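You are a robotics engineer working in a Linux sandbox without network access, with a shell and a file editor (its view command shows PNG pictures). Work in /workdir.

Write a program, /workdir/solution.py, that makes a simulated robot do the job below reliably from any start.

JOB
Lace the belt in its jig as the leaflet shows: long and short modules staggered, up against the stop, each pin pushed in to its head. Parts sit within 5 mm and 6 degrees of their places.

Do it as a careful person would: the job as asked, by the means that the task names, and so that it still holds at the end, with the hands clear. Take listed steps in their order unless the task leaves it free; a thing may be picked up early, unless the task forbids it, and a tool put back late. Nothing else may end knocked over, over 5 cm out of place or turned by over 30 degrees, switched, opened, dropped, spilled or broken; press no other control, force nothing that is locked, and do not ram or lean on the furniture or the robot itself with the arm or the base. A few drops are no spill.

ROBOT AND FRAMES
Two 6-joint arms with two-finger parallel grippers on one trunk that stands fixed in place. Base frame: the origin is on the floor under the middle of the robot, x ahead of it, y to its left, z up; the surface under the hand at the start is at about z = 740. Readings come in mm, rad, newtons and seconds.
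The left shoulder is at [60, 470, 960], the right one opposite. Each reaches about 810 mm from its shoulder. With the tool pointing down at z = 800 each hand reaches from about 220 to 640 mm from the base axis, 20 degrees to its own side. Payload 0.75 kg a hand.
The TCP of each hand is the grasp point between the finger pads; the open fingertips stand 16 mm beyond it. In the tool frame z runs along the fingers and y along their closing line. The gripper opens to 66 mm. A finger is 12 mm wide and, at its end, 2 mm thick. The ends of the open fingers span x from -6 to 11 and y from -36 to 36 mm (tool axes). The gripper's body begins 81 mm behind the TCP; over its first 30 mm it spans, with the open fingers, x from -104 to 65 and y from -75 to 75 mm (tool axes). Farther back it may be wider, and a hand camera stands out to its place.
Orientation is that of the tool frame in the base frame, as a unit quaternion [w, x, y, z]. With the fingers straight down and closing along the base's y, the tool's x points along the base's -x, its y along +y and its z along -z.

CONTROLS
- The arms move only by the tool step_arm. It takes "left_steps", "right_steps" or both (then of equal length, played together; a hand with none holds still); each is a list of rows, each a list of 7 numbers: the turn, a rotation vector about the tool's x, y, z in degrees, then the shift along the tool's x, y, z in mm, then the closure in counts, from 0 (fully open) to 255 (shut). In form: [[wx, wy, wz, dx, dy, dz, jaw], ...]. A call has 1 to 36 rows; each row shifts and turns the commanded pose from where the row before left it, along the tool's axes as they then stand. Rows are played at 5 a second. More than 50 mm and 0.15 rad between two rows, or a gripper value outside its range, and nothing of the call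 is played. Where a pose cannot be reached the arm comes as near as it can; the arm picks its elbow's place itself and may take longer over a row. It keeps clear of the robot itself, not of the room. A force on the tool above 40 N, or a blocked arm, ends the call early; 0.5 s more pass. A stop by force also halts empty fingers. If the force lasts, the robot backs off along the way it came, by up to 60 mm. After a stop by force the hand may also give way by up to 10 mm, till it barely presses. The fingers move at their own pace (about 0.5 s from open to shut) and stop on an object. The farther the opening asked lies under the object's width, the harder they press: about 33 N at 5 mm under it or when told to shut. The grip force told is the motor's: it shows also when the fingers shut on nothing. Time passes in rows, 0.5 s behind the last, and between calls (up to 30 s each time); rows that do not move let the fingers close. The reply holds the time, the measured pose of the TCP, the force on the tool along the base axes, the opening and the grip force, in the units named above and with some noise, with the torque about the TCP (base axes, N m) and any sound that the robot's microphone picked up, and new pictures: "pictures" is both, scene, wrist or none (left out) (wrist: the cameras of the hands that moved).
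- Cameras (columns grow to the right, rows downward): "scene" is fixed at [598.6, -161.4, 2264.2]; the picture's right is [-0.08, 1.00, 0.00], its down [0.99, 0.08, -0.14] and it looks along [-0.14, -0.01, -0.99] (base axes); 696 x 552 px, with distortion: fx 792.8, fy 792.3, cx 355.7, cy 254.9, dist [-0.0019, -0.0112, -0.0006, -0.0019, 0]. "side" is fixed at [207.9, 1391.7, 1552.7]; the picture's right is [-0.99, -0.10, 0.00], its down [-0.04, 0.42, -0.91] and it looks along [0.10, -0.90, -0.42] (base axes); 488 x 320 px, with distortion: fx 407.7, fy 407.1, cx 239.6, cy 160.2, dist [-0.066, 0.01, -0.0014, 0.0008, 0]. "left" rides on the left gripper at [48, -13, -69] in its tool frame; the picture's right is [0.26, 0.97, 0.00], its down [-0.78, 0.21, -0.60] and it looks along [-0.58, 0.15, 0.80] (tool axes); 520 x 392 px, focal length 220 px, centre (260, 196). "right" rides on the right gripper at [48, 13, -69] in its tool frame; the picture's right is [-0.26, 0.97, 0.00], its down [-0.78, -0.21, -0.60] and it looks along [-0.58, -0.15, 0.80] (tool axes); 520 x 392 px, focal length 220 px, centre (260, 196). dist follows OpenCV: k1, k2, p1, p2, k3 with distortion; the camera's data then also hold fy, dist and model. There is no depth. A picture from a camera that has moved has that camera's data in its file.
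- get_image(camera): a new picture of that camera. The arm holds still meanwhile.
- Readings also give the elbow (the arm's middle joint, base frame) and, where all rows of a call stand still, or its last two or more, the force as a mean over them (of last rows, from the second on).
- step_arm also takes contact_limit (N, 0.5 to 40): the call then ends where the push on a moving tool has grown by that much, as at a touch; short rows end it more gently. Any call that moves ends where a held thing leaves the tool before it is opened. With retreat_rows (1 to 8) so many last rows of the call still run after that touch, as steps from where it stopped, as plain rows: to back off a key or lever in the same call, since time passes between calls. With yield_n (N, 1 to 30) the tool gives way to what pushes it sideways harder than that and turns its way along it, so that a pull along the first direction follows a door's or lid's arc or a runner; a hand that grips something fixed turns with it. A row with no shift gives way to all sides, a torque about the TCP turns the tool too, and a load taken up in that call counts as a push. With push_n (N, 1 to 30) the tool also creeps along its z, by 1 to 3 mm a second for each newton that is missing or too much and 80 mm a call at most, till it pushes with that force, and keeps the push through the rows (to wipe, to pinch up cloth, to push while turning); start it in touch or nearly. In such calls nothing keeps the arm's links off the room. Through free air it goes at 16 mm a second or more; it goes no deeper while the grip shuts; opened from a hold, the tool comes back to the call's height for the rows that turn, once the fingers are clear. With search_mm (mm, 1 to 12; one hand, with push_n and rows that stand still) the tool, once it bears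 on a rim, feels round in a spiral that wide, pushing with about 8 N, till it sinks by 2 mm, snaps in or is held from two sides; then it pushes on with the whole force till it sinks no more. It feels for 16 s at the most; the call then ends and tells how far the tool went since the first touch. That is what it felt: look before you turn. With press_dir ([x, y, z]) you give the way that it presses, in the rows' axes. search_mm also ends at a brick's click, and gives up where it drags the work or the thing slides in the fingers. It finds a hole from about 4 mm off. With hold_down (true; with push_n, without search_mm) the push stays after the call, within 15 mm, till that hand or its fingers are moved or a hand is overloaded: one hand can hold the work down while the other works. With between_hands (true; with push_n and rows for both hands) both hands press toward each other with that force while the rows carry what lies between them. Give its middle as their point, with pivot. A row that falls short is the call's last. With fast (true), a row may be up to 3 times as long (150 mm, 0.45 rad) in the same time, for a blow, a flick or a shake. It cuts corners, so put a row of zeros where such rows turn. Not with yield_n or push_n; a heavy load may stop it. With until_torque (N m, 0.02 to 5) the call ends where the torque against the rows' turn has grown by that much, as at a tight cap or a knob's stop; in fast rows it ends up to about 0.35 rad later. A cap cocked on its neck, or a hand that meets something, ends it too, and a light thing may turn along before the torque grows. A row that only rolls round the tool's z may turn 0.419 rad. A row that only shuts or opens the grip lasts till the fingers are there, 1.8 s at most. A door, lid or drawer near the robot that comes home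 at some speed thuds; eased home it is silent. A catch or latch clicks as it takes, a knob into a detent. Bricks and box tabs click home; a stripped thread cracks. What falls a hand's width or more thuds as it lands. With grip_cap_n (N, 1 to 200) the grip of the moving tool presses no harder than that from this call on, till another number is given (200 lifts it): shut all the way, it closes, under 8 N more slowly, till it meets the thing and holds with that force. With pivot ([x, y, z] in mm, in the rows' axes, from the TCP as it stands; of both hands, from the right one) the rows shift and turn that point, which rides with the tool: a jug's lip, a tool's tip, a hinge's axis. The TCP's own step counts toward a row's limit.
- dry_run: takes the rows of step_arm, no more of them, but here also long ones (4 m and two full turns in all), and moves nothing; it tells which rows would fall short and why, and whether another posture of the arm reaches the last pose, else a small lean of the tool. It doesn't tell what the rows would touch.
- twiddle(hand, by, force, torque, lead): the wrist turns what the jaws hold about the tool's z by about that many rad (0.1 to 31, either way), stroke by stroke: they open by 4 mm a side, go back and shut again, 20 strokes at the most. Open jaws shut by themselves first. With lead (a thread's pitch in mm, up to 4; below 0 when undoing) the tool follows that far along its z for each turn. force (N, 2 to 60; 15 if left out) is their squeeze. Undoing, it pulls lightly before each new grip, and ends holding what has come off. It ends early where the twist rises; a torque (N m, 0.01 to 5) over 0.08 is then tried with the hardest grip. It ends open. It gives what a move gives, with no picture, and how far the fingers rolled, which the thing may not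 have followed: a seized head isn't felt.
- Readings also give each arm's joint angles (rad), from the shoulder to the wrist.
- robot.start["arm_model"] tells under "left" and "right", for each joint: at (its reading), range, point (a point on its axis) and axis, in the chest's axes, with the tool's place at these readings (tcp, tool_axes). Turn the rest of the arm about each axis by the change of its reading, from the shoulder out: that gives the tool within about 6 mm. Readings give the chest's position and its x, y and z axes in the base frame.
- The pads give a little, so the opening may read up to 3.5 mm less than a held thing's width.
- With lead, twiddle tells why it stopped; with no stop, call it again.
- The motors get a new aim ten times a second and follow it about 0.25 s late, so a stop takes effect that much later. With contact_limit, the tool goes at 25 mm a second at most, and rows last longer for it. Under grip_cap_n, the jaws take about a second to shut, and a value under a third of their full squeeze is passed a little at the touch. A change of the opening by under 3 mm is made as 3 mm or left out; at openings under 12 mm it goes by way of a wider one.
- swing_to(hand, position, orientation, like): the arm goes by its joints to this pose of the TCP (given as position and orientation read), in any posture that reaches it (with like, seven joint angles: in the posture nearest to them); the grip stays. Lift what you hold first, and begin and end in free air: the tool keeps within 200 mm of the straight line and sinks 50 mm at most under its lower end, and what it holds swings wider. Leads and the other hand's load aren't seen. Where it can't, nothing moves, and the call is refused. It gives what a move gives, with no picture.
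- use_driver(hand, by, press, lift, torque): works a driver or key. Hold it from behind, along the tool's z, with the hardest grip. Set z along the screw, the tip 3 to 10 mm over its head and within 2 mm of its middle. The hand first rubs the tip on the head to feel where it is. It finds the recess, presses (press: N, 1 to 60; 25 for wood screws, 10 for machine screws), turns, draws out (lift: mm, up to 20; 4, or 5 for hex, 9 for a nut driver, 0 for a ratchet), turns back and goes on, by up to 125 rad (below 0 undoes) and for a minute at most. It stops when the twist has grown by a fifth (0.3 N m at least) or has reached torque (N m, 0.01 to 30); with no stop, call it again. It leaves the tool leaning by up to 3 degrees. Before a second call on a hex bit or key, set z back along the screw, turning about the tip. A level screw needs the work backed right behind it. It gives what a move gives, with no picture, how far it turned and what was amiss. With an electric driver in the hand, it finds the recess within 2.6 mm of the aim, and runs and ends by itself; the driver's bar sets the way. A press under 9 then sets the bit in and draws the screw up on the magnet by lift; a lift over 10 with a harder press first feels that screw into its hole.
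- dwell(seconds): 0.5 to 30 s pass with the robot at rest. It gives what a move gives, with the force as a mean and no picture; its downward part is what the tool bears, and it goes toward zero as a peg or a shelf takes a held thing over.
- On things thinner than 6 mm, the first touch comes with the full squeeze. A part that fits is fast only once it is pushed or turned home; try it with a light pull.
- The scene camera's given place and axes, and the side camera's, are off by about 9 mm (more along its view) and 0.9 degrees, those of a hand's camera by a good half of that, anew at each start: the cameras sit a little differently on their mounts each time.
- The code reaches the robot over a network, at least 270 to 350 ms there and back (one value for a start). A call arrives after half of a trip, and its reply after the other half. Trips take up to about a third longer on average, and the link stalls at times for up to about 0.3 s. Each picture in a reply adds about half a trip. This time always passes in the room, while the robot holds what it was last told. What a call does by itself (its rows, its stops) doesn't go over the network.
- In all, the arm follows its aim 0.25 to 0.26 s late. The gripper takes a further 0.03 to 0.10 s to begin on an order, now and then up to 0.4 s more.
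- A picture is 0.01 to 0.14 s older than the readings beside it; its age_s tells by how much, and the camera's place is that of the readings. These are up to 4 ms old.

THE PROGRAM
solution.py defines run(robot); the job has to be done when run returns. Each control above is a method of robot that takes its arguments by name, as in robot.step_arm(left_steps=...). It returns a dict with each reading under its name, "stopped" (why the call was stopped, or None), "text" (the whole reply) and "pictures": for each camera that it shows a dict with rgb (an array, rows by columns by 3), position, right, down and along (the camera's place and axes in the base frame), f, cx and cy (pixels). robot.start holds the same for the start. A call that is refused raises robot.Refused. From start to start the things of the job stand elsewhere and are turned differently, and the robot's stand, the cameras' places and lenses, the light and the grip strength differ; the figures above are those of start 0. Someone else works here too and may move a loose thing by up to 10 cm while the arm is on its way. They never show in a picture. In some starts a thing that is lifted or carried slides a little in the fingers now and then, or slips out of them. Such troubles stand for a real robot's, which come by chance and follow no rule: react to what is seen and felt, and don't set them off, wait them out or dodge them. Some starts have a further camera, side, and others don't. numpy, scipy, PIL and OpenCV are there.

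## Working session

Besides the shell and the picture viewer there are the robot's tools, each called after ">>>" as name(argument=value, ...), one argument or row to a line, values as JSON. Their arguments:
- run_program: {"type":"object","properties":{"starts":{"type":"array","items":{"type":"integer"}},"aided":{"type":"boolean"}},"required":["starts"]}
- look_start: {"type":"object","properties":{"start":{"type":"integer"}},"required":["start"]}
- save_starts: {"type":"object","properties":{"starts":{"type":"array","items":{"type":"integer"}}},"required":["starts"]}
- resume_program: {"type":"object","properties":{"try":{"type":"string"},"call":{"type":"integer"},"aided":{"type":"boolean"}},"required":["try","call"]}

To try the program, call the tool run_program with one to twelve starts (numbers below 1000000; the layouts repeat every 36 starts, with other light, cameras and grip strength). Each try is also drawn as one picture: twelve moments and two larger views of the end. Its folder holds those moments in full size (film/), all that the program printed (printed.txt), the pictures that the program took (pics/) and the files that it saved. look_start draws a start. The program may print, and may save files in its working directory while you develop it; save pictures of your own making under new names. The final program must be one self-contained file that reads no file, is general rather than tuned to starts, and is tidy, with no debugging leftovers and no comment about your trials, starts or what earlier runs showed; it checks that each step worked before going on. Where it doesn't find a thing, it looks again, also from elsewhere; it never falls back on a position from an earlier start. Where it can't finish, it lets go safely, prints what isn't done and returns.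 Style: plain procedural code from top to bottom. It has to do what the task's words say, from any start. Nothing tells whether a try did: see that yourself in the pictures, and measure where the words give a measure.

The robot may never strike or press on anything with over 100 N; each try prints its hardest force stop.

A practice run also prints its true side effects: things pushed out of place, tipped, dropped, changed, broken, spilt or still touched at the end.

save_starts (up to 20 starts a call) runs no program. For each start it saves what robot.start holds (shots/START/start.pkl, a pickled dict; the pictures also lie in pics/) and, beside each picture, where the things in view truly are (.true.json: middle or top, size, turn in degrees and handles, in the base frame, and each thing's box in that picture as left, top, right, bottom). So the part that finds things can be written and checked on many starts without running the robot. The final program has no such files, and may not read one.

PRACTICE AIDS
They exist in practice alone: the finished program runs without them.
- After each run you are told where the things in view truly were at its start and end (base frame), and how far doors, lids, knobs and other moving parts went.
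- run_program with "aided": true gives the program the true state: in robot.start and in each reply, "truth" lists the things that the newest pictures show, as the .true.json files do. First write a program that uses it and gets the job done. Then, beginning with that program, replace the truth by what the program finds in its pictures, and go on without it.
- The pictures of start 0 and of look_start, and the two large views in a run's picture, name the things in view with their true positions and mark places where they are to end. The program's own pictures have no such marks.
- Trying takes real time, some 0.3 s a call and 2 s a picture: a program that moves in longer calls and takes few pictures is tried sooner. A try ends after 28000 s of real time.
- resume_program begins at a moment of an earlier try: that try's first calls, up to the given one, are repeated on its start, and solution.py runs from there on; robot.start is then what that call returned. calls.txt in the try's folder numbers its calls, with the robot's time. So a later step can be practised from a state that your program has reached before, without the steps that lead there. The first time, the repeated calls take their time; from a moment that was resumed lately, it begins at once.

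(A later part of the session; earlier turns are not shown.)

```bash
cd /workdir && cat src/50_search.py src/60_move.py
```

```text
# ---------------------------------------------------------------- searching

def loose(w, kind):
    return [name for name in w.kind if w.kind[name] == kind and name not in w.laid.values() and not w.parent[name]]


def missing(w, kind):
    """How many things of a kind are neither in the belt nor known to lie somewhere."""
    return (ROWS - 1 - len(w.laced) if kind == "pin" else ROWS) - list(w.kind.values()).count(kind)


def over_plate(w, place, margin=0.0):
    x, y = (inv(where(w, "jig")) @ place)[:2, 3]
    return -margin < x < JIG_WIDTH + margin and -JIG_LENGTH - margin < y < margin


def taken(w, kind, place, but=None):
    """Whether a sighting falls on a thing that is known already."""
    for name, other in w.kind.items():
        offset = np.abs((inv(where(w, name)) @ place)[:2, 3])
        if name != but and (other in CELLS and kind in CELLS and (offset < (CELLS[other] * CELL / 2, 22)).all()
                            or other == kind == "pin" and (offset < (90, 9)).all()):
            return True
    return False


def sightings(w, view, kind, region, least_score, but=None):
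    """Rough poses of the things of one kind that a view shows, leaving out known ones."""
    camera, level, places = where(w, view.camera), TABLE + PIN_REST * (kind == "pin"), []
    for score, place in detect(view.picture, camera, kind, level, region, view.hidden):
        on_plate = shift(*(camera[:3, 3] - place[:3, 3]) * JIG_HEIGHT / (camera[2, 3] - level)) @ place
        place = on_plate if kind in CELLS and over_plate(w, on_plate) else place
        if score > least_score and not taken(w, kind, place, but):
            places.append(place)
    return places


def anchor(w, view, name, kind, place, afresh=True):
    """Take a rough pose as a measurement, then fit the edges, also for a thing that lies on another."""
    saved, close = (dict(w.value), w.cov.copy(), dict(w.kind)), view.camera != "scene camera"
    if afresh:
        put(w, name, place, amounts(60, 60, 9, 0, 4, 30) if kind == "pin" else amounts(60, 60, 0.05, 0.05, 0.05, 30))
    w.kind[name] = kind
    information = np.diag(np.r_[[4.0 ** -2 if close else 2.0 ** -2] * 2, 0, 0, 0, np.radians(2.5) ** -2])
    sighting = SimpleNamespace(place=inv(where(w, view.camera)) @ place, information=information, pull=np.zeros(6))
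    update(w, view.camera, name, sighting, np.zeros((6, 6)))
    tumbled = [amounts(4, 4, 10, 12 * (kind in CELLS), 9, 2)] * (close and kind != "jig")
    view.seen.discard(name)
    if follow(w, view, name, 40.0, [np.zeros(6), *tumbled]):
        return True
    w.value, w.cov, w.kind = saved
    return False


def end_width(w, view, name, end):
    """How wide the picture shows a pin at its point (end = -1) or at its head (end = 1)."""
    grid = [[(end * (PIN_HALF - x), y, 0) for y in np.arange(-8, 8.1, 0.25)] for x in np.arange(-4, 12, 0.5)]
    pixels = project(view.picture, apply(relative(w, view.camera, name)[0], grid)).astype(np.float32)
    blue = cv2.remap(view.channels[CHANNELS.index("pin")], pixels, None, cv2.INTER_LINEAR)
    return (blue > max(0.45 * blue.max(), 30)).sum(1).max() * 0.25


def spot(w, view, name):
    """Find a thing that a hand camera does not show where it was expected."""
    kind, guess, jac = w.kind[name], where(w, name), relative(w, view.camera, name)[1]
    x, y = guess[:2, 3]
    places = sightings(w, view, kind, (x - 210, x + 210, y - 210, y + 210), 0.55, name)
    places = [place @ turn("z", 180) if abs(wrap(heading(place) - heading(guess))) > 90 else place for place in places]
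    places.sort(key=lambda place: norm(place[:3, 3] - guess[:3, 3]) + abs(wrap(heading(place) - heading(guess))))
    camera_known = np.trace((jac @ w.cov @ jac.T)[:2, :2]) < 12 ** 2
    return any(anchor(w, view, name, kind, place, camera_known) for place in places[:2])


def find_jig(w, view):
    found = detect(view.picture, where(w, view.camera), "jig", TABLE + JIG_HEIGHT, BENCH, view.hidden)
    return any(score > 0.65 and anchor(w, view, "jig", "jig", place) for score, place in found[:1])


def find_loose(w, view, kind):
    """Enter the loose things of one kind that a view shows and that are not known yet."""
    for place in sightings(w, view, kind, BENCH, 0.7):
        if missing(w, kind) > 0 and not taken(w, kind, place):
            name = next(name for name in (f"{kind} {number}" for number in range(1, 9)) if name not in w.kind)
            anchor(w, view, name, kind, place @ turn("z", 180 * (kind == "pin" and place[1, 0] > 0)))


def find_leaflet(w, view):
    """Points, in the jig's frame, on the leaflet, which stands beyond the stop and leans away from the robot."""
    corner = where(w, "jig")[:3, 3]
    xs, ys = corner[0] + np.arange(15, 240, 3.0), corner[1] + np.arange(-600, 450, 3.0)
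    plane = np.stack([*np.meshgrid(xs, ys, indexing="ij"), np.full((len(xs), len(ys)), TABLE)], -1)
    pixels = project(view.picture, apply(inv(where(w, view.camera)), plane)).astype(np.float32)
    paper = (cv2.remap(view.channels[CHANNELS.index("module")], pixels, None, cv2.INTER_LINEAR) > 62).astype(np.uint8)
    paper = cv2.morphologyEx(paper, cv2.MORPH_CLOSE, np.ones((2, 2), np.uint8))
    shapes = cv2.findContours(paper, cv2.RETR_EXTERNAL, cv2.CHAIN_APPROX_SIMPLE)[0]
    if not shapes:
        return
    paper = cv2.drawContours(np.zeros_like(paper), [max(shapes, key=cv2.contourArea)], -1, 1, -1)
    paper = cv2.morphologyEx(paper, cv2.MORPH_OPEN, cv2.getStructuringElement(cv2.MORPH_ELLIPSE, (13, 13)))
    columns = np.flatnonzero(paper.any(0))
    if len(columns) < 40:
        return
    front = np.c_[xs[paper.argmax(0)[columns]], ys[columns]]
    inner = front[len(front) // 4:-len(front) // 4]
    line = np.polyfit(inner[:, 1], inner[:, 0], 1)
    foot = front[np.abs(front[:, 0] - np.polyval(line, front[:, 1])) < 8, 1]
    lean = np.array([0.55, -0.55 * line[0], 1.0])
    points = [np.array([np.polyval(line, y), y, TABLE]) + height * lean
              for y in np.linspace(foot[0] - 8, foot[-1] + 8, 36) for height in range(0, 271, 10)]
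    w.leaflet = apply(inv(where(w, "jig")), points)


def look(w, hand, sought=None):
    """Take a picture with a hand camera and measure all that it shows; search for the sought thing."""
    view, held = snapshot(w, hand), w.arm[hand].held
    if held:
        firm = 0.2 if w.kind[held] == "pin" else 1.0
        slides = [amounts(0.3, 0.03, 0.3, 0.05, 0.5, 0.05) * firm, amounts(2, 0.5 * firm, 2, 1.5 * firm, 5, 1.5 * firm),
                  amounts(6, firm, 6, 3 * firm, 15, 3 * firm)]
        follow(w, view, held, 20.0, slides, inv(w.value[held]) @ shift(z=TIP_Z - 4))
    saved = dict(w.value), w.cov.copy()
    if sought and not (measure(w, view, sought, 16.0) and view.quality[sought] >= SURE_FIT):
        w.value, w.cov = saved
        view.seen.discard(sought)
        measure_around(w, view, sought)
        if not spot(w, view, sought):
            measure(w, view, sought, 16.0)
    measure_around(w, view, sought)
    return view


# ---------------------------------------------------------------- moving

def joints_for(w, hand, tool, margin=0.03):
    """The readings at which the tool truly has this pose, or None if the arm cannot take it."""
    arm = w.arm[hand]
    joints = inverse(arm, tool)
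    if joints is None:
        return None
    joints = joints - joint_errors(w, hand)
    inside = (joints > arm.limits[:, 0] + margin).all() and (joints < arm.limits[:, 1] - margin).all()
    return joints if inside and joints[2] > 0.38 + margin and joints[4] > 0.15 + margin else None


def touches(tool, points, margin):
    """Whether any of the points comes within margin of the gripper's body."""
    local = apply(inv(tool), points)
    return any(((local > low - margin) & (local < high + margin)).all(1).any() for low, high in GRIPPER)


def near_leaflet(w, tool, margin):
    return "jig" in w.kind and touches(inv(where(w, "jig")) @ tool, w.leaflet, margin)


def fingers_touch(tool, opening, points):
    x, y, z = apply(inv(tool), points).T
    up, out = TIP_Z - z, np.abs(y) - opening / 2
    return ((up > -1) & (up < 70) & (out > -1) & (out < 3 + 0.42 * up)
            & (x > TIP_BACK - 1.5 - 0.36 * up) & (x < TIP_FRONT + 1.5 + 0.2 * up)).any()


def slack(arm, joints):
    """How far the command has to lead these joints at rest, and the dead band to either side of that."""
    reach = np.array([1.0, norm(forward(arm, joints)[0][:2, 3] - arm.shoulder[:2]) / 1000])
    return reach @ SAG + arm.drift, reach @ DEAD_BAND


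def play_rows(w, hand, commands):
    """Send joint commands as rows of step_arm, splitting those that would step too far."""
    arm, poses = w.arm[hand], [w.arm[hand].command]
    for joints in commands:
        origin = poses[-1]
        step = to_twist(inv(origin) @ forward(arm, joints)[0])
        parts = 1 + int(max(norm(step[:3]) / 46, norm(step[3:]) / 0.14))
        poses += [origin @ from_twist(step * part / parts) for part in range(1, parts + 1)]
    for first in range(0, len(poses) - 1, 36):
        batch = poses[first:first + 37]
        steps = [to_twist(inv(before) @ after) for before, after in zip(batch, batch[1:])]
        rows = [[*np.degrees(step[3:]).tolist(), *step[:3].tolist(), arm.jaw] for step in steps]
        reply = w.robot.step_arm(**{hand + "_steps": rows}, pictures="none")
        take_readings(w, reply)
        arm.command = batch[-1]
        if reply["stopped"]:
            arm.command = forward(arm, arm.joints)[0]
            arm.drift, arm.drift_variance = np.zeros(6), SCATTER ** 2 + 0.003 ** 2
            raise Trouble(f"the {hand} arm was stopped ({reply['stopped']})")


def drive(w, hand, goals, speed=30.0, touching=False):
    """Go through joint readings, each joint led by its dead band, and leave the joints unstrained."""
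    arm = w.arm[hand]
    start, commands = arm.joints, []
    for origin, goal in zip([start, *goals], goals):
        way = goal - origin
        length = max(norm(way[:3]) * 560, norm(way[3:5]) * 340, abs(way[3]) * 280 + abs(way[5]) * 280)
        shares = np.linspace(0, 1, int(length / speed) + 2)[1:]
        if goal is goals[-1] and length / len(shares) > 8:
            shares = np.r_[shares[:-1], 1 - np.array([0.4, 0.12]) / len(shares), 1]
        sense, (lead, band) = np.sign(way) * (np.abs(way) > 0.0004), slack(arm, goal)
        commands += [origin + share * way + lead + sense * band for share in shares]
    play_rows(w, hand, commands + [commands[-1]] * 2 + [goals[-1] + lead])
    arm.drift_variance = arm.drift_variance + 0.0004 ** 2 + (0.006 * norm(goals[-1] - start)) ** 2
    if not touching:
        gain = np.abs(sense) * arm.drift_variance / (arm.drift_variance + SCATTER ** 2)
        arm.drift = np.clip(arm.drift + gain * np.clip(goals[-1] - arm.joints, -0.012, 0.012), -0.03, 0.03)
        arm.drift_variance = arm.drift_variance * (1 - gain)


def move(w, hand, tools, speed=30.0, touching=False):
    goals = [joints_for(w, hand, tool, 0.0) for tool in tools]
    if any(goal is None for goal in goals):
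        raise Trouble(f"the {hand} arm cannot reach a pose on its way")
    drive(w, hand, goals, speed, touching)


def push_along(w, tools, way, most_lag):
    """Take the right hand through these poses one by one; False once it lags along the way by more than most_lag."""
    for tool in tools:
        move(w, "right", [tool], 4.0, touching=True)
        if (tool - where(w, "right"))[:3, 3] @ way > most_lag:
            return False
    return True


def rise(w, hand, by, speed=15.0):
    """Move a hand straight up or down, or by the shoulder alone where that cannot be done."""
    goal = joints_for(w, hand, shift(z=by) @ where(w, hand), -0.02)
    drive(w, hand, [w.arm[hand].joints - np.eye(6)[1] * by / 600 if goal is None else goal], speed, touching=True)


def nudge(w, hand, point, target, tolerance):
    """One small move of a point that rides on the tool; the sticky joints take part only where it pays."""
    arm = w.arm[hand]
    tool, twists = forward(arm, arm.joints + joint_errors(w, hand))
    jac = adjoint(inv(tool @ point)) @ twists / tolerance[:, None]
    error = to_twist(inv(tool @ point) @ target) / tolerance
    options = []
    for big in product((False, True), repeat=3):
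        use, step = np.r_[big, True, True, True], np.zeros(6)
        step[use] = np.linalg.solve(jac[:, use].T @ jac[:, use] + 100 * np.eye(use.sum()), jac[:, use].T @ error)
        options.append((norm(jac @ step - error) ** 2 + norm(jac * SCATTER * use) ** 2, step))
    drive(w, hand, [arm.joints + min(options, key=lambda option: option[0])[1]], 6.0)


def settle(w, hand, point, target, tolerance, tries=6):
    """Nudge until the point is within tolerance of the target; returns the worst share of the tolerance."""
    for remaining in range(tries, -1, -1):
        worst = np.abs(to_twist(inv(where(w, hand) @ point) @ target) / tolerance).max()
        if worst <= 1 or not remaining:
            return worst
        nudge(w, hand, point, target, tolerance)


def raised(tool, height):
    return shift(z=max(height - tool[2, 3], 0.0)) @ tool


def half_size(kind):
    return (PIN_HALF, HEAD_RADIUS) if kind == "pin" else (CELLS[kind] * CELL / 2, HINGE + RADIUS)


def lowest(w, hand, joints):
    """Height of the lowest of the fingertips and the corners of what they hold."""
    arm, points = w.arm[hand], [(0, 0, TIP_Z)]
    if arm.held:
        x, y = half_size(w.kind[arm.held])
        points += list(apply(w.value[arm.held], list(product((-x, x), (-y, y), (0,)))))
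    return apply(forward(arm, joints + joint_errors(w, hand))[0], points)[:, 2].min()


def crossing(w, hand, start, end):
    """Joint readings on the way between two postures, lifted at the shoulder where the hand would dip."""
    floor, way = min(lowest(w, hand, start), lowest(w, hand, end)), []
    for joints in np.linspace(start, end, 2 + int(np.abs(end - start).max() / 0.4))[1:]:
        radius = norm(forward(w.arm[hand], joints)[0][:2, 3] - w.arm[hand].shoulder[:2])
        way.append(joints - np.eye(6)[1] * max(floor - lowest(w, hand, joints), 0) / radius)
    return way


def travel(w, hand, tool, height):
    """Rise to a height, cross over by the joints, round the leaflet if need be, and sink to the pose."""
    arm = w.arm[hand]
    here, goal = where(w, hand), joints_for(w, hand, tool, 0.0)
    if goal is None:
        raise Trouble(f"the {hand} arm cannot reach a pose on its way")
    for back in (0, 60, 120, 180):
        ends = [raised(here, height), shift(x=-back) @ raised(here, height),
                shift(x=-back) @ raised(tool, height), raised(tool, height)]
        stops = [joints for joints in (arm.joints, *(joints_for(w, hand, end, 0.0) for end in ends), goal)
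                 if joints is not None]
        path = np.vstack([np.linspace(a, b, 10) for a, b in zip(stops, stops[1:])])
        if not any(near_leaflet(w, forward(arm, joints + joint_errors(w, hand))[0], 8.0) for joints in path):
            break
    goals = [joints for a, b in zip(stops, stops[1:]) if norm(b - a) > 0.004 for joints in crossing(w, hand, a, b)]
    drive(w, hand, goals or [goal])


def set_opening(w, hand, opening):
    arm = w.arm[hand]
    arm.jaw = float(np.round(255 * (1 - opening / FULL_OPENING)))
    take_readings(w, w.robot.step_arm(**{hand + "_steps": [[0, 0, 0, 0, 0, 0, arm.jaw]] * 2}, pictures="none"))


def take_command(w, hand):
    """Make the commanded pose a known one again; the hand must be in free air."""
    arm = w.arm[hand]
    arm.drift, arm.drift_variance = np.zeros(6), SCATTER ** 2
    arm.command = forward(arm, arm.joints + slack(arm, arm.joints)[0])[0]
    orientation = np.roll(Rotation.from_matrix(arm.command[:3, :3]).as_quat(), 1)
    take_readings(w, w.robot.swing_to(hand=hand, position=arm.command[:3, 3].tolist(), orientation=orientation.tolist(),
                                      like=np.insert(arm.joints, 2, 0.0).tolist()))


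def park(w, hand, outward):
    """Put an arm aside, turned outward from straight ahead by so many degrees."""
    arm = w.arm[hand]
    azimuth = outward * np.sign(arm.shoulder[1])
    tool = lying(*arm.shoulder[:2], TABLE + 190, azimuth) @ shift(x=290) @ turn("y", 180)
    if norm(where(w, hand)[:2, 3] - tool[:2, 3]) > 40:
        travel(w, hand, tool, max(where(w, hand)[2, 3], TABLE + 130))
```

```bash
cd /workdir && cat src/70_handle.py
```

```text
# ---------------------------------------------------------------- picking up and setting down

def pinch(tilt, tip):
    """The tool facing along y and leaning back by tilt, with the middle of its fingers' ends at tip."""
    facing = pose(rotation=[[0, 1, 0], [1, 0, 0], [0, 0, -1]])
    return shift(*tip) @ turn("x", tilt) @ facing @ shift(-(TIP_BACK + TIP_FRONT) / 2, 0, -TIP_Z)


def heel(tilt):
    """How far the rear corners of the leaning fingers' ends lie under their middles."""
    return (TIP_FRONT - TIP_BACK) / 2 * np.sin(np.radians(tilt))


def skewed(grip, degrees):
    tip = shift(*apply(grip, (0, 0, TIP_Z)))
    return tip @ turn("z", degrees) @ inv(tip) @ grip


def knuckle_grip(kind, cell, tilt):
    """The tool, in a module's frame, with its fingers in the gaps beside one rear knuckle."""
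    return pinch(tilt, (knuckle_x(kind, cell), -HINGE - 0.5, 3.0 + heel(tilt)))


def across_grip(x, tilt):
    """The tool, in a module's frame, with its fingers outside the ends of two opposite knuckles."""
    return shift(x=x) @ turn("z", -90) @ pinch(tilt, (0, 3.0 * (tilt > 15), 2.0 + heel(tilt)))


def pin_grip(tilt, depth=5.5):
    return shift(x=PIN_REACH - PIN_HALF) @ turn("z", 90) @ pinch(tilt, (0, 0, -depth))


def opening_for(kind, grip):
    return FULL_OPENING if kind in CELLS and abs(grip[1, 1]) > 0.7 else PINCH_OPENING


def upper_sides(w, but=None):
    """Points all over the upper sides of the jig and of the things that lie about."""
    points = []
    for name, kind in w.kind.items():
        if name != but and not w.parent[name]:
            top = {"jig": FENCE_HEIGHT, "pin": PIN_RADIUS}.get(kind, THICK)
            boxes = [(*box, top) for box in outline(kind)[0]] + [(0, JIG_WIDTH, -JIG_LENGTH, 0, 0)] * (kind == "jig")
            grids = [np.mgrid[x0:x1:(2 + (x1 - x0) // 3) * 1j, y0:y1:(2 + abs(y1 - y0) // 3) * 1j, z:z:1j]
                     for x0, x1, y0, y1, z in boxes]
            points.append(apply(where(w, name), np.hstack([grid.reshape(3, -1) for grid in grids]).T))
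    return np.vstack(points)


def ground(points, place, half):
    """Height of the highest of the points, or of the table, under a rectangle at this place."""
    under = (np.abs(apply(inv(lying(*place[:3, 3], heading(place))), points)[:, :2]) < half).all(1)
    return points[under, 2].max(initial=TABLE)


def can_work_at(w, hand, tool, margin, points=np.zeros((0, 3)), opening=PINCH_OPENING):
    """Whether the hand can sink to this pose from above, clear of the leaflet and of the points."""
    return (all(joints_for(w, hand, shift(z=z) @ tool, margin) is not None for z in (0, 70))
            and not near_leaflet(w, tool, 4.0) and not touches(tool, points, 4.0)
            and not any(fingers_touch(shift(z=z) @ tool, opening, points) for z in (0, 5, 10)))


def holding(w, hand):
    arm = w.arm[hand]
    return arm.held is not None and arm.opening > (6.5 if w.kind[arm.held] in CELLS else 2.0)


def check_load(w, hand):
    """Make sure by feel and by sight that the load is still there, and learn how it sits in the fingers."""
    if not holding(w, hand) or w.arm[hand].held not in look(w, hand).seen:
        raise Trouble(f"the {hand} hand has lost its load")


def locate(w, hand, name):
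    """Measure a loose thing with a hand camera, or forget it if that does not show it; returns the view."""
    view = look(w, hand, name)
    if name not in view.seen:
        del w.kind[name]
        raise Trouble(f"{name} is not where it was")
    return view


def draw_out(w, hand):
    """If the hand holds a pin whose point sticks in the belt, draw it back along itself."""
    name = w.arm[hand].held
    if w.kind[name] == "pin":
        x, y, z = apply(inv(where(w, "jig")) @ where(w, name), (-PIN_HALF, 0, 0))
        if 0 < x < BELT_WIDTH + 3 and -PITCH * len(w.laid) / 2 < y < 0 < z < THICK:
            move(w, hand, [where(w, name) @ shift(x=BELT_WIDTH + 10 - x) @ inv(w.value[name])], 6.0, touching=True)


def take(w, hand, name, half, grip, heights=(70, 35, 17)):
    """Pinch a loose thing, whose frame is first turned by half (0 or 180 degrees), and lift it."""
    kind, planned = w.kind[name], where(w, name) @ turn("z", half)
    tip, tolerance = shift(z=TIP_Z), amounts(1.6, 1.3, 1.6, 1.5, 2, 1.5)
    loosen(w, name, amounts(1.5, 1.5, 0, 0, 0, 1.0))
    set_opening(w, hand, opening_for(kind, grip))
    for height in heights:
        if height == heights[0]:
            travel(w, hand, shift(z=height) @ planned @ grip, TABLE + 90)
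            take_command(w, hand)
        else:
            move(w, hand, [planned @ shift(z=height) @ grip], 15.0)
        locate(w, hand, name)
        change, planned = inv(planned), where(w, name) @ turn("z", half)
        if np.abs(to_twist(change @ planned) / amounts(12, 12, 9, 8, 8, 8)).max() > 1:
            raise Trouble(f"{name} lies otherwise than expected")
    settle(w, hand, tip, planned @ shift(z=height) @ grip @ tip, tolerance, 4)
    move(w, hand, [planned @ grip], 8.0)
    if settle(w, hand, tip, planned @ grip @ tip, tolerance, 4) > 2:
        raise Trouble(f"the fingers do not get down beside {name}")
    set_opening(w, hand, 0.0)
    skew = wrap(heading(grip @ turn("z", 90)), 90)
    in_hand = inv(where(w, hand)) @ planned @ grip @ inv(skewed(grip, -skew))
    in_hand = shift(y=-(in_hand @ skewed(grip, -skew))[1, 3]) @ in_hand
    put(w, name, in_hand, np.zeros(6), hand)
    doubt = amounts(0.7, 0.15, 0.7, 0.3, 0.6, 0.3) if kind == "pin" else amounts(0.8, 0.7, 0.8, 1.5, 1.0, 1.5)
    loosen(w, name, doubt * (1 + abs(skew) / 7), inv(in_hand) @ tip)
    w.arm[hand].held = name
    if holding(w, hand):
        draw_out(w, hand)
        move(w, hand, [shift(z=z) @ where(w, hand) for z in (12, CARRY_HEIGHT)], 12.0)
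    check_load(w, hand)


def release(w, hand, level):
    """Open the fingers on a module that rests at this level, lift them off it and look at it."""
    arm = w.arm[hand]
    name, place, arm.held = arm.held, where(w, arm.held), None
    put(w, name, lying(*place[:2, 3], level, heading(place)), amounts(1.0, 1.0, 0.1, 0.1, 0.1, 1.5))
    set_opening(w, hand, min(arm.opening + 9, FULL_OPENING))
    move(w, hand, [shift(z=z) @ where(w, hand) for z in (16, 40)], 10.0)
    locate(w, hand, name)


def let_go(w, hand):
    """Set down what a hand still holds, to be found anew, and lift the hand clear."""
    arm = w.arm[hand]
    if holding(w, hand):
        draw_out(w, hand)
        kind = w.kind[arm.held]
        level = ground(upper_sides(w), where(w, arm.held), half_size(kind)) + 2 + HEAD_RADIUS * (kind == "pin")
        rise(w, hand, min(level - lowest(w, hand, arm.joints), 0.0), 10.0)
    if arm.held:
        del w.kind[arm.held]
        w.parent[arm.held] = arm.held = None
    if arm.jaw == 255:
        set_opening(w, hand, min(arm.opening + 9, FULL_OPENING))
    if where(w, hand)[2, 3] < TABLE + 80:
        rise(w, hand, TABLE + 90 - where(w, hand)[2, 3])


def free_spots(w, name, next_grip):
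    """Clear places on the table where the right hand can take a module with next_grip, nearest first."""
    start, others, spots = where(w, name), upper_sides(w, name), []
    room = np.add(half_size(w.kind[name]), (12, 18))
    for x, y, angle in product(range(240, 561, 20), range(-200, 221, 20), range(-180, 0, 30)):
        halves = lying(x, y, TABLE, angle), lying(x, y, TABLE, angle + 180)
        if (not over_plate(w, halves[0], 90) and ground(others, halves[0], room) == TABLE
                and any(can_work_at(w, "right", spot @ next_grip, 0.2) for spot in halves)):
            spots += halves
    return sorted(spots, key=lambda spot: norm(spot[:3, 3] - start[:3, 3]) + abs(wrap(heading(spot) - heading(start))) / 2)


def bring_near(w, name, next_grip):
    """Move a module to where the right hand can take it; False if no hand can get at it."""
    kind, place, points, ways = w.kind[name], where(w, name), upper_sides(w), []
    grips = [(abs(tilt - 10) / 20 + abs(knuckle_x(kind, cell)) / 20 + abs(skew) / 10,
              skewed(knuckle_grip(kind, cell, tilt), skew))
             for cell, tilt, skew in product(range(0, CELLS[kind], 2), (0, 10, 20, 28, 35), (0, -10, 10, -20, 20))]
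    grips += [(abs(tilt - 10) / 20 + 0.7 - x / 20 + abs(skew) / 10, skewed(across_grip(x, tilt), skew))
              for (x, skew), tilt in product(((0, 0), (0, 13), (-CELL, 0), (-CELL, -13)), (0, 10, 20, 28, 35))]
    for hand, half, (cost, grip) in product(HANDS, (0, 180), grips):
        joints = joints_for(w, hand, place @ turn("z", half) @ grip, 0.02)
        if joints is not None:
            strain = max(0.8 - joints[2], 0.5 - joints[4], abs(joints[5]) - 2.7, 0) + 4 * max(joints[1] - 1.1, 0)
            ways.append((cost + 6 * strain + 3 * near_leaflet(w, place @ turn("z", half) @ grip, 15.0), hand, half, grip))
    spots = free_spots(w, name, next_grip)
    for _, hand, half, grip in sorted(ways, key=lambda way: way[0]):
        if can_work_at(w, hand, place @ turn("z", half) @ grip, 0.02, points, opening_for(kind, grip)):
            spot = next((spot for spot in spots if can_work_at(w, hand, spot @ turn("z", half) @ grip, 0.1)), None)
            if spot is not None:
                break
    else:
        return False
    park(w, "left" if hand == "right" else "right", 0)
    take(w, hand, name, half, grip)
    spot = spot @ turn("z", half)
    travel(w, hand, shift(z=22) @ spot @ inv(w.value[name]), where(w, hand)[2, 3])
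    check_load(w, hand)
    move(w, hand, [shift(z=0.5) @ spot @ inv(w.value[name])], 8.0, touching=True)
    release(w, hand, TABLE)
    return True
```

```bash
cd /workdir && cat src/80_job.py src/90_dev.py
```

```text
# ---------------------------------------------------------------- getting the parts

def views_of_bench(w):
    """The scene camera's view with the arms aside in two ways, then the right hand's as it passes over the bench."""
    for left, right in ((40, 90), (80, 60)):
        park(w, "left", left)
        park(w, "right", right)
        yield snapshot(w, "scene")
    set_opening(w, "right", PINCH_OPENING)
    for y, x in product((-250, -70, 90, -450, -700), (330, 490)):
        tool = lying(x, y, TABLE + 170, np.degrees(np.arctan2(y - w.arm["right"].shoulder[1], x)) + 90) @ pinch(0, (0, 0, 0))
        if can_work_at(w, "right", tool, 0.02):
            travel(w, "right", tool, TABLE + 170)
            yield snapshot(w, "right")


def search(w, kinds):
    """Look over the bench until the jig and all loose things of these kinds are found."""
    for name in [name for kind in kinds for name in loose(w, kind)]:
        del w.kind[name]
    for view in views_of_bench(w):
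        if view.camera == "scene camera":
            scene = view
        if "jig" in w.kind:
            measure(w, view, "jig", 80.0)
        elif not find_jig(w, view):
            continue
        find_leaflet(w, scene)
        for kind in kinds:
            find_loose(w, view, kind)
        if not any(missing(w, kind) for kind in kinds):
            break


def wake(w):
    """Learn from the fingers where the hand cameras sit, and take over the arms where they stand."""
    for hand in HANDS:
        measure(w, new_view(w, hand, w.robot.start["pictures"][hand]), hand + " fingers", 80.0)
        take_command(w, hand)


def get_bearings(w):
    """Find everything, then learn where the hand cameras sit and how far the right arm's readings are off."""
    search(w, ("long", "short", "pin"))
    if "jig" not in w.kind:
        raise Trouble("the jig was not found")
    seen = 0
    for x, y, z, angle in ((80, -150, 140, 180), (60, -170, 100, 90), (70, -130, 70, 20), (70, -190, 70, 40),
                           (90, -200, 120, 130)):
        tool = where(w, "jig") @ lying(x, y, z, angle) @ pinch(10, (0, 0, 0))
        if seen < 3 and can_work_at(w, "right", tool, 0.05):
            travel(w, "right", tool, TABLE + 150)
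            seen += "jig" in look(w, "right").seen
    if not seen:
        raise Trouble("the right hand's camera does not show the jig")
    for hand in HANDS:
        set_opening(w, hand, PINCH_OPENING)
        measure(w, snapshot(w, hand), hand + " fingers", 80.0)


def fetch_module(w, kind, grip):
    """Get a module of this kind into the right hand, first of all one that lies in the jig; returns its name."""
    if missing(w, kind):
        search(w, [kind])
    names = [name for name in loose(w, kind) if over_plate(w, where(w, name), 30)] or loose(w, kind)
    names.sort(key=lambda name: norm(where(w, name)[:2, 3] - w.arm["right"].shoulder[:2]))
    for _ in range(2):
        points = upper_sides(w)
        for name in names:
            tools = {half: where(w, name) @ turn("z", half) @ grip for half in (0, 180)}
            halves = [half for half in tools if can_work_at(w, "right", tools[half], 0.06, points)]
            if halves:
                park(w, "left", 40)
                take(w, "right", name, max(halves, key=lambda half: joints_for(w, "right", tools[half])[4]), grip)
                return name
        if not any(bring_near(w, name, grip) for name in names):
            break
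    raise Trouble(f"no {kind} module was found within reach")


def size_up(w, name):
    """Look at a loose pin from both sides, for its height, its slope and the end that has the head."""
    set_opening(w, "right", FULL_OPENING)
    loosen(w, name, amounts(2, 2, 1, 0, 0.5, 1.0))
    widths = np.zeros(2)
    for aside, half in product((-35, 35), (0, 180)):
        place = lying(*where(w, name)[:3, 3], heading(where(w, name)))
        tool = place @ shift(0, aside, 65) @ turn("z", half) @ pin_grip(30)
        if abs(wrap(heading(inv(where(w, "jig")) @ place) + half)) <= 90 and can_work_at(w, "right", tool, 0.02):
            travel(w, "right", tool, TABLE + 90)
            view = locate(w, "right", name)
            widths = np.maximum(widths, [end_width(w, view, name, end) for end in (-1, 1)])
    if widths[0] > max(widths[1], 8.3) or widths[0] < 4 < widths[1] < 7.7:
        put(w, name, where(w, name) @ turn("z", 180), amounts(3, 2, 2, 0, 1, 1))


def fetch_pin(w, hinge):
    """Get a pin into the right hand, first the one that lies most in the way of this hinge; returns its name."""
    if missing(w, "pin"):
        search(w, ["pin"])
    beside = inv(mouth(w, hinge) @ shift(x=150))
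    for name in sorted(loose(w, "pin"), key=lambda name: norm(apply(beside @ where(w, name), (-60, 0, 0)) * (0.2, 1, 0))):
        size_up(w, name)
        points, at = upper_sides(w, name), where(w, name) @ shift(x=PIN_REACH - PIN_HALF)
        room = at[2, 3] - ground(points, at, (10, 12))
        for tilt in (30, 20, 10) if room > 9 else (20, 10, 30):
            grip = pin_grip(tilt, np.clip(room - heel(tilt), 1.0, 5.5))
            if can_work_at(w, "right", where(w, name) @ grip, 0.05, points[points[:, 2] > at[2, 3] - room + 1]):
                take(w, "right", name, 0, grip, (35, 17))
                return name
    raise Trouble("no pin was found within reach")


# ---------------------------------------------------------------- laying the rows

def slot(row, side):
    """Kind and place in the jig of the left (0) or right (1) module of a row, counted from the stop."""
    kind = ("long", "short")[(row + side) % 2]
    half = CELLS[kind] * CELL / 2
    return kind, shift(BELT_WIDTH - half if side else half, -HINGE - RADIUS - PITCH * row)


def displacement(w, name, row, side):
    """A module's pose as seen from its place in the belt."""
    return inv(where(w, "jig") @ slot(row, side)[1]) @ where(w, name)


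def aim(w, row, side):
    """Where a module fits best between the rail and the modules that lie there already."""
    kind, place = slot(row, side)
    first = int(place[0, 3] / CELL - CELLS[kind] / 2)
    lows = [displacement(w, w.laid[row, 0], row, 0)[0, 3] - 1 if side else -1.2]
    highs, depths = [], [0.0] * (row == 0)
    for before in (0, 1) if row else ():
        other, other_place = slot(row - 1, before)
        for cell in range(0, CELLS[other], 2):
            tip = np.array([knuckle_x(other, cell), -HINGE - RADIUS, 0])
            x, y, _ = apply(displacement(w, w.laid[row - 1, before], row - 1, before), tip) - tip
            number = int((other_place[0, 3] + tip[0]) / CELL) - first
            if 0 <= number < CELLS[kind]:
                lows.append(x - 1)
                depths.append(y)
            if 0 < number <= CELLS[kind]:
                highs.append(x + 1)
    x = (max(lows) + min(highs)) / 2 if row else max(lows) + 1.1
    return where(w, "jig") @ place @ shift(x, np.mean(depths))


def grip_for(w, row, side):
    """A grip with which the right arm works well at this place in the belt."""
    kind, place = slot(row, side)
    for margin, cell, tilt in product((0.08, 0.02), range(CELLS[kind] // 2, -side, -2), (10, 14, 6, 18, 2, 24, 30)):
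        tools = [where(w, "jig") @ place @ shift(*at) @ knuckle_grip(kind, cell, tilt)
                 for at in ((0, 3, 0), (5, -40, 0), (5, -40, 30))]
        if all(joints_for(w, "right", tool, margin) is not None for tool in tools):
            return knuckle_grip(kind, cell, tilt)
    raise Trouble("the right arm cannot work in the jig")


def jostle(w, row):
    """Allow for the modules of a row and of the one before having been pushed a little."""
    for (other_row, _), name in w.laid.items():
        if row - 1 <= other_row <= row:
            loosen(w, name, amounts(0.6, 0.6, 0, 0, 0, 0.6))


def slide_in(w, name, row, side):
    """Slide the held module into its place, drawing back whenever its knuckles meet those of the row before."""
    front, tolerance = shift(y=HINGE + RADIUS, z=RADIUS), amounts(0.45, 1.3, 1.2, 2.0, 1.0, 0.9)
    before = -17.5 if row else -5.0

    def tool_at(x, y, z):
        return aim(w, row, side) @ shift(x, y, z) @ inv(w.value[name])

    def depth():
        return (inv(aim(w, row, side) @ front) @ where(w, name) @ front)[1, 3]

    travel(w, "right", tool_at(6, -38, CARRY_HEIGHT - JIG_HEIGHT), where(w, "right")[2, 3])
    check_load(w, "right")
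    move(w, "right", [tool_at(5, -32, 9), tool_at(2.5, before - 5, 3)], 10.0)
    check_load(w, "right")
    for _ in range(8):
        if row:
            settle(w, "right", w.value[name] @ front, aim(w, row, side) @ shift(0, before, 1.5) @ front, tolerance)
            move(w, "right", [tool_at(0, before + 8, 1.5)], 3.0, touching=True)
            if depth() < -12:
                jostle(w, row)
                check_load(w, "right")
        for beyond in (2.0, 3.5, 5.0) if depth() > -12.3 else ():
            move(w, "right", [tool_at(0, beyond, 1.0)], 3.0, touching=True)
            jostle(w, row)
            check_load(w, "right")
            if depth() > -0.5:
                return move(w, "right", [tool_at(0, 0.3, 0.3)], 3.0, touching=True)
            if depth() < -6:
                break
        move(w, "right", [tool_at(0, before - 1, 1.5)], 6.0, touching=True)
    raise Trouble(f"{name} does not slide into its place")


def seating(w, name, row, side):
    """The twist by which a module lies off the place where it fits."""
    return to_twist(inv(aim(w, row, side)) @ where(w, name))


def lay_module(w, row, side):
    name = fetch_module(w, slot(row, side)[0], grip_for(w, row, side))
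    slide_in(w, name, row, side)
    jostle(w, row)
    release(w, "right", TABLE + JIG_HEIGHT)
    if np.abs(seating(w, name, row, side) / amounts(2.5, 5, 3, 3, 3, 4)).max() > 1:
        raise Trouble(f"{name} did not stay in its place")
    w.laid[row, side] = name
    for laid_side in range(side + 1):
        off = seating(w, w.laid[row, laid_side], row, laid_side)
        if off[1] - abs(off[5]) * half_size(slot(row, laid_side)[0])[0] < -1.2:
            tamp(w, row, laid_side)


def tamp(w, row, side):
    """Push a laid module toward the stop with the open fingers in its rear gaps."""
    name, grip = w.laid[row, side], shift(z=1) @ grip_for(w, row, side)
    set_opening(w, "right", PINCH_OPENING)
    travel(w, "right", where(w, name) @ shift(0, -16, 22) @ grip, TABLE + 80)
    look(w, "right")
    behind = where(w, name) @ shift(y=-15) @ grip
    move(w, "right", [behind], 8.0)
    settle(w, "right", np.eye(4), behind, amounts(2, 1.5, 1.5, 2, 2, 2), 3)
    gap = max(-seating(w, name, row, side)[1], 0) + max(-displacement(w, w.laid[0, side], 0, side)[1, 3], 0)
    move(w, "right", [where(w, name) @ shift(y=6.5 + gap) @ grip], 4.0, touching=True)
    move(w, "right", [shift(z=z) @ behind for z in (0, 40)], 10.0, touching=True)
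    jostle(w, row)
    look(w, "right")


# ---------------------------------------------------------------- the pins

def mouth(w, hinge):
    """The open end of a hinge's bore, with x pointing out of the belt."""
    first, second = (apply(inv(where(w, "jig")) @ where(w, w.laid[row, 1]),
                           (CELLS[slot(row, 1)[0]] * CELL / 2 - 0.5, y, RADIUS))
                     for row, y in ((hinge + 1, HINGE), (hinge, -HINGE)))
    return where(w, "jig") @ shift(first[0], 0.7 * first[1] + 0.3 * second[1], RADIUS)


def thread(w, name, hinge):
    """Put the point of the held pin through the first knuckles, with its head a little high at first."""
    point, tolerance = shift(x=-PIN_HALF), amounts(1.5, 0.5, 0.6, 30, 1.0, 0.8)

    def pin_at(depth, y=0.0, z=0.0):
        return mouth(w, hinge) @ shift(-depth, y, z) @ turn("y", -np.interp(depth, (10, 40), (1.4, 0.5))) @ inv(point)

    def tool_at(*at):
        return pin_at(*at) @ inv(w.value[name])

    def miss(*at):
        return to_twist(inv(pin_at(*at) @ point) @ where(w, name) @ point)

    travel(w, "right", tool_at(-14, 0, 22), where(w, "right")[2, 3])
    check_load(w, "right")
    move(w, "right", [tool_at(-16, 0, 3), tool_at(-9)], 8.0)
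    check_load(w, "right")
    for y, z in ((0, 0), (0.8, 0), (0, 0.8), (-0.8, 0), (0, -0.8)):
        for _ in range(3):
            settle(w, "right", w.value[name] @ point, pin_at(-3.5, y, z) @ point, tolerance)
            check_load(w, "right")
            if np.abs(miss(-3.5, y, z) / tolerance).max() < 1.3:
                break
        inward = -mouth(w, hinge)[:3, 0]
        if push_along(w, [tool_at(depth, y, z) for depth in (7, 17)], inward, 4.5):
            jostle(w, hinge + 1)
            look(w, "right")
            room = (inv(mouth(w, hinge)) @ where(w, "right") @ shift(z=TIP_Z))[0, 3] - 10
            if miss(17)[0] < 4.5 and push_along(w, [tool_at(17 + room * share, y) for share in (0.5, 1)], inward, 5.0):
                w.threaded.add(hinge)
                del w.kind[name]
                w.parent[name] = w.arm["right"].held = None
                return set_opening(w, "right", 14.0)
        move(w, "right", [tool_at(depth) for depth in (0, -7)], 5.0, touching=True)
        jostle(w, hinge + 1)
        check_load(w, "right")
    raise Trouble(f"{name} does not enter its hinge")


def beside_hinge(w, hinge, out, z, tilt):
    """The tool facing the belt's open side, its fingertips out from the mouth of a hinge and z over the bore."""
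    return mouth(w, hinge) @ shift(out, 0, z) @ turn("z", 90) @ pinch(tilt, (0, 0, 0))


def standing_out(w, hinge):
    """Look down on a hinge's mouth and measure how far a pin stands out of it, head included; 0 without a pin."""
    travel(w, "right", beside_hinge(w, hinge, 2, 22, 30), TABLE + JIG_HEIGHT + RADIUS + 36)
    set_opening(w, "right", 2 * PINCH_OPENING)
    jostle(w, hinge + 1)
    view = look(w, "right")
    x, y = np.mgrid[0:130:0.2, -20:20:0.5]
    grid = np.stack([x, y, np.full_like(x, HEAD_RADIUS)], -1)
    pixels = project(view.picture, apply(inv(where(w, view.camera)) @ mouth(w, hinge), grid)).astype(np.float32)
    red, _, blue = cv2.remap(balanced(view.picture["rgb"]), pixels, None, cv2.INTER_LINEAR).transpose(2, 0, 1)
    pin = (blue - red > 0.25 * (blue + red) + 4) & (np.abs(y) < 3.6 + 0.12 * x)
    along = np.r_[0.0, x[pin.sum(1) >= 5, 0]]
    return along[np.argmax(np.r_[np.diff(along) > 3, True])]


def feed(w, hinge, out, most_lag):
    """Pinch a pin that stands far out and carry it in until the fingers are at the belt."""
    start = min(out - 30, 68)
    set_opening(w, "right", PINCH_OPENING)
    move(w, "right", [beside_hinge(w, hinge, start, z, 30) for z in (12, -5.5)], 10.0)
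    settle(w, "right", shift(z=TIP_Z), beside_hinge(w, hinge, start, -5.5, 30) @ shift(z=TIP_Z), amounts(2, 0.8, 2, 2, 3, 2), 3)
    set_opening(w, "right", 0.0)
    if w.arm["right"].opening < 2:
        w.threaded.discard(hinge)
        raise Trouble("the pin is not in its hinge")
    tools = [beside_hinge(w, hinge, x, -5.5, 30) for x in np.linspace(start, 10, int(start / 13) + 1)[1:]]
    push_along(w, tools, -mouth(w, hinge)[:3, 0], most_lag)
    drive(w, "right", [w.arm["right"].joints], touching=True)
    set_opening(w, "right", 14.0)


def push_home(w, hinge, out, most_lag, beyond):
    """Push on the head with the shut fingers until it meets the belt."""
    front = 5.1
    start = beside_hinge(w, hinge, out + front + 6, -8, 10)
    set_opening(w, "right", 0.0)
    move(w, "right", [shift(z=22) @ start, start], 12.0)
    settle(w, "right", shift(z=TIP_Z), start @ shift(z=TIP_Z), amounts(2.5, 0.8, 1.5, 2, 3, 2), 3)
    steps = np.linspace(out + 3, HEAD_THICK - beyond, int(out / 13) + 2)[1:]
    push_along(w, [beside_hinge(w, hinge, x + front, -8, 10) for x in steps], -mouth(w, hinge)[:3, 0], most_lag)
    back = shift(*7 * mouth(w, hinge)[:3, 0]) @ where(w, "right")
    move(w, "right", [back, shift(z=25) @ back], 10.0, touching=True)


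def lace_pin(w, hinge):
    """See to it that a hinge has a pin and that the pin is in to its head."""
    w.laced.discard(hinge)
    out = standing_out(w, hinge) if hinge in w.threaded else 0.0
    if out < 2:
        thread(w, fetch_pin(w, hinge), hinge)
        out = standing_out(w, hinge)
    for setbacks in range(5):
        while out > HEAD_THICK + 0.8 + 0.3 * setbacks:
            if out > 75:
                feed(w, hinge, out, 5.0 + 2 * setbacks)
            else:
                push_home(w, hinge, out, 5.0 + 2 * setbacks, 1.5 + setbacks)
            before, out = out, standing_out(w, hinge)
            if out > before - 5:
                break
        if 2 < out <= HEAD_THICK + 0.8 + 0.3 * setbacks:
            return w.laced.add(hinge)
        if out > 10:
            for side in (0, 1):
                tamp(w, max(w.laid)[0], side)
            out = standing_out(w, hinge)
    raise Trouble(f"pin {hinge + 1} is not in to its head")


# ---------------------------------------------------------------- the job

def close_up(w):
    """See to it that the first row is up against the stop."""
    for _ in range(3):
        for side in (0, 1):
            jostle(w, 0)
            travel(w, "right", shift(z=45) @ where(w, w.laid[0, side]) @ grip_for(w, 0, side), TABLE + 100)
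            if w.laid[0, side] not in look(w, "right").seen:
                raise Trouble("the first row is not seen at the stop")
            if displacement(w, w.laid[0, side], 0, side)[1, 3] < -1.0:
                tamp(w, ROWS - 1, side)
                break
        else:
            return
    raise Trouble("the belt does not stay up against the stop")


def persist(w, step, *arguments):
    """Repeat a step until it goes through; after each mishap the hands let go and rise."""
    for remaining in range(ATTEMPTS, 0, -1):
        try:
            return step(w, *arguments)
        except (Trouble, w.robot.Refused) as trouble:
            print(f"Mishap: {trouble}.")
            clear_hands(w)
            if remaining == 1:
                raise


def clear_hands(w):
    for hand, _ in product(HANDS, range(2)):
        try:
            let_go(w, hand)
        except (Trouble, w.robot.Refused) as trouble:
            print(f"Mishap: {trouble}.")


def run(robot):
    w = new_world(robot)
    steps = [("finding the parts", get_bearings)]
    for row in range(ROWS):
        steps += [(f"row {row + 1} {HANDS[side]} module", lay_module, row, side) for side in (0, 1)]
        steps += [(f"pin {row}", lace_pin, row - 1)] * (row > 0)
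    steps += [(f"check of pin {hinge + 1}", lace_pin, hinge) for hinge in range(ROWS - 1)]
    steps += [("check at the stop", close_up)]
    try:
        wake(w)
        while steps:
            persist(w, *steps[0][1:])
            del steps[0]
        for hand in HANDS:
            persist(w, park, hand, 0)
    except (Trouble, robot.Refused):
        clear_hands(w)
    print("Not done: " + ", ".join(step[0] for step in steps) if steps else "The belt is laced and up against the stop.")


# ================================================================ development only
import pickle, time, sys, os, traceback
np.set_printoptions(precision=1, suppress=True, linewidth=220, sign=" ")
DEV = SimpleNamespace(calls=0, pics=0, reply=None, cpu=time.process_time(), stop=None, resume=None, views=[], moves=[], w=None, verbose=1)
#OPTIONS
_print, _log = print, open("log.txt", "w")


def print(*a, **k):
    k["flush"] = True
    _print(*a, **k, file=_log)


class Spy:
    def __init__(self, robot):
        self.robot, self.start, self.Refused = robot, robot.start, robot.Refused

    def __getattr__(self, name):
        def call(**kw):
            DEV.calls += 1
            reply = getattr(self.robot, name)(**kw)
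            DEV.reply = reply
            text = reply.get("text", "")
            if reply.get("stopped"):
                print(f"  !! call {DEV.calls} {name} stopped: {reply['stopped']}")
            for line in text.splitlines():
                if "sound" in line.lower() or "heard" in line.lower() or "short" in line.lower().split(":")[0]:
                    print(f"  !! call {DEV.calls}: {line[:200]}")
            return reply
        return call


def _deg(m):
    t = to_twist(m)
    return np.r_[t[:3], np.degrees(t[3:])]


def _wrap(name, before=None, after=None):
    f = globals()[name]

    def g(*a, **k):
        if before:
            before(*a, **k)
        r = f(*a, **k)
        if after:
            after(r, *a, **k)
        return r
    globals()[name] = g


def _after_look(view, w, hand, sought=None):
    DEV.pics += 1
    held = w.arm[hand].held
    jig = inv(where(w, "jig"))
    text = ""
    if held:
        m = jig @ where(w, held)
        if w.kind[held] == "pin":
            m = m @ shift(x=-PIN_HALF)
        text = f"{held} in jig {_deg(m)} hand {_deg(w.value[held])[:3]}"
    elif sought in w.kind:
        text = f"{sought} at {where(w, sought)[:3, 3]} {heading(where(w, sought)):.1f} slope {np.degrees(np.arcsin(where(w, sought)[2, 0])):.1f}"
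    q = " ".join(f"{n.replace('ong ', '').replace('hort ', '').replace('in ', '')}{'=' if n in view.seen else '!'}{int(v * 100)}" for n, v in view.quality.items())
    print(f"  look {DEV.pics} c{DEV.calls} {hand[0]} {sys._getframe(2).f_code.co_name}/{sys._getframe(3).f_code.co_name} {text} o={w.arm[hand].opening} | {q}")
    marks = []
    for n in view.quality:
        if n in w.kind:
            M = relative(w, view.camera, n)[0]
            marks.append((n, n in view.seen, project(view.picture, apply(M, visible_edges(w, view, n, M)[:, :3])).astype(np.float32)))
    state = {k: v for k, v in vars(w).items() if k != "robot"}
    state["cov"] = w.cov.astype(np.float32)
    pickle.dump(dict(n=DEV.pics, hand=hand, picture={**view.picture, "rgb": cv2.imencode(".jpg", view.picture["rgb"], [1, 97])[1]}, marks=marks,
                     value=dict(w.value), kind=dict(w.kind), parent=dict(w.parent), joints=w.arm[hand].joints, truth=DEV.reply.get("truth")), open("views.pkl", "ab"))


def _before_drive(w, hand, goals, *a, **k):
    DEV.from_ = w.arm[hand].joints, np.c_[w.arm[hand].drift, np.sqrt(w.arm[hand].drift_variance)]


def _after_drive(r, w, hand, goals, speed=30.0, touching=False):
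    arm = w.arm[hand]
    DEV.moves.append((DEV.calls, hand, DEV.from_[0], goals, arm.joints, DEV.from_[1], touching, speed, DEV.reply.get(hand + "_force")))
    if DEV.verbose > 1:
        print(f"    drive c{DEV.calls} way {(goals[-1] - (goals[-2] if len(goals) > 1 else DEV.from_[0])) * 1e3} miss {(arm.joints - goals[-1]) * 1e3} F {DEV.reply.get(hand + '_force')}")


class Halt(Exception):
    pass


def _checkpoint(label):
    def f(w, *a):
        print(f"== {label} {a} call {DEV.calls} t={DEV.reply['time_s'] if DEV.reply and 'time_s' in DEV.reply else 0} cpu={time.process_time() - DEV.cpu:.0f}", flush=True)
        pickle.dump(({k: v for k, v in vars(w).items() if k != "robot"}, DEV.calls, DEV.pics), open(f"state_{DEV.calls}.pkl", "wb"))
        if DEV.stop == (label, *a):
            raise Halt
    return f


def _belt(r, w, *a):
    print("   belt", " ".join(f"{k[0]}{'LR'[k[1]]}{_deg(displacement(w, n, *k))[[0, 1, 5]]}" for k, n in w.laid.items()))


def _note(text):
    print(text)
    DEV.notes.append(f"c{DEV.calls} {text.strip()}")


def _grip_text(grip):
    return f"tip {apply(grip, (0, 0, TIP_Z))} tilt {np.degrees(np.arccos(-grip[2, 2])):.0f} close {heading(grip @ turn('z', 90)):.0f}"


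DEV.notes, DEV.outs = [], {}
_wrap("look", after=_after_look)
_wrap("drive", _before_drive, _after_drive)
_wrap("lay_module", _checkpoint("lay"), _belt)
_wrap("lace_pin", _checkpoint("pin"), _belt)
_wrap("close_up", _checkpoint("close"), _belt)
_wrap("search", after=lambda r, w, kinds: (_note if any(missing(w, k) for k in kinds) else print)(f"  search {kinds} missing {[missing(w, k) for k in kinds]} " + str({n: where(w, n)[:2, 3].round().tolist() for k in kinds for n in loose(w, k)})))
_wrap("take", lambda w, hand, name, half, grip, *a: print(f"  take {hand} {name} {where(w, name)[:3, 3]} {heading(where(w, name)):.0f} half {half} {_grip_text(grip)}"))
_wrap("clear_hands", lambda w: DEV.notes.append(f"c{DEV.calls} MISHAP {sys.exc_info()[1]}"))
_wrap("spot", after=lambda r, w, v, n: print("  spot", n, r, n in w.kind and _deg(where(w, n))))
_wrap("end_width", after=lambda r, w, v, n, e: print(f"  width {n} {e} {r}"))
_wrap("tamp", lambda w, *a: _note(f"  tamp {a} {_deg(from_twist(seating(w, w.laid[a], *a)))}"))
_wrap("standing_out", after=lambda r, w, h: (print(f"  out {h} {r:.1f}"), DEV.outs.setdefault(h, []).append(round(float(r), 1))))
_wrap("push_along", after=lambda r, w, t, way, lag: r or _note(f"  LAG {(t[-1] - where(w, 'right'))[:3, 3] @ way:.1f} to go"))
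_wrap("settle", lambda *a: setattr(DEV, "c0", DEV.calls), lambda r, *a: DEV.verbose > 1 and print(f"    settle {DEV.calls - DEV.c0} calls worst {r:.2f}"))
_run, _new_world, _wake, _bearings, _lay, _lace = run, new_world, wake, get_bearings, lay_module, lace_pin


def new_world(robot):
    if DEV.resume:
        state, DEV.calls, DEV.pics = pickle.load(open(DEV.resume, "rb"))
        DEV.w = SimpleNamespace(robot=robot, **state)
    else:
        DEV.w = _new_world(robot)
    return DEV.w


def wake(w):
    if not DEV.resume:
        _wake(w)


def get_bearings(w):
    if not DEV.resume:
        _bearings(w)


def lay_module(w, row, side):
    if (row, side) not in w.laid:
        _lay(w, row, side)


def lace_pin(w, hinge):
    if hinge not in w.laced or len(w.laced) == 4:
        _lace(w, hinge)


def run(robot):
    t0 = time.time()
    try:
        _run(Spy(robot))
    except Halt:
        pass
    except Exception:
        _print("CRASH", traceback.format_exc()[-600:])
    pickle.dump(DEV.moves, open("moves.pkl", "wb"))
    w = DEV.w
    _print("NOTES", *[n[:110] for n in DEV.notes[:14]], len(DEV.notes), sep="\n  ")
    _print("OUTS", DEV.outs)
    _print(f"END calls {DEV.calls} pics {DEV.pics} real {time.time() - t0:.0f}s cpu {time.process_time() - DEV.cpu:.0f}s laid {len(w.laid)} laced {len(w.laced)} zero", w.value["right zero"] * 1e3, w.value["left zero"] * 1e3)
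```

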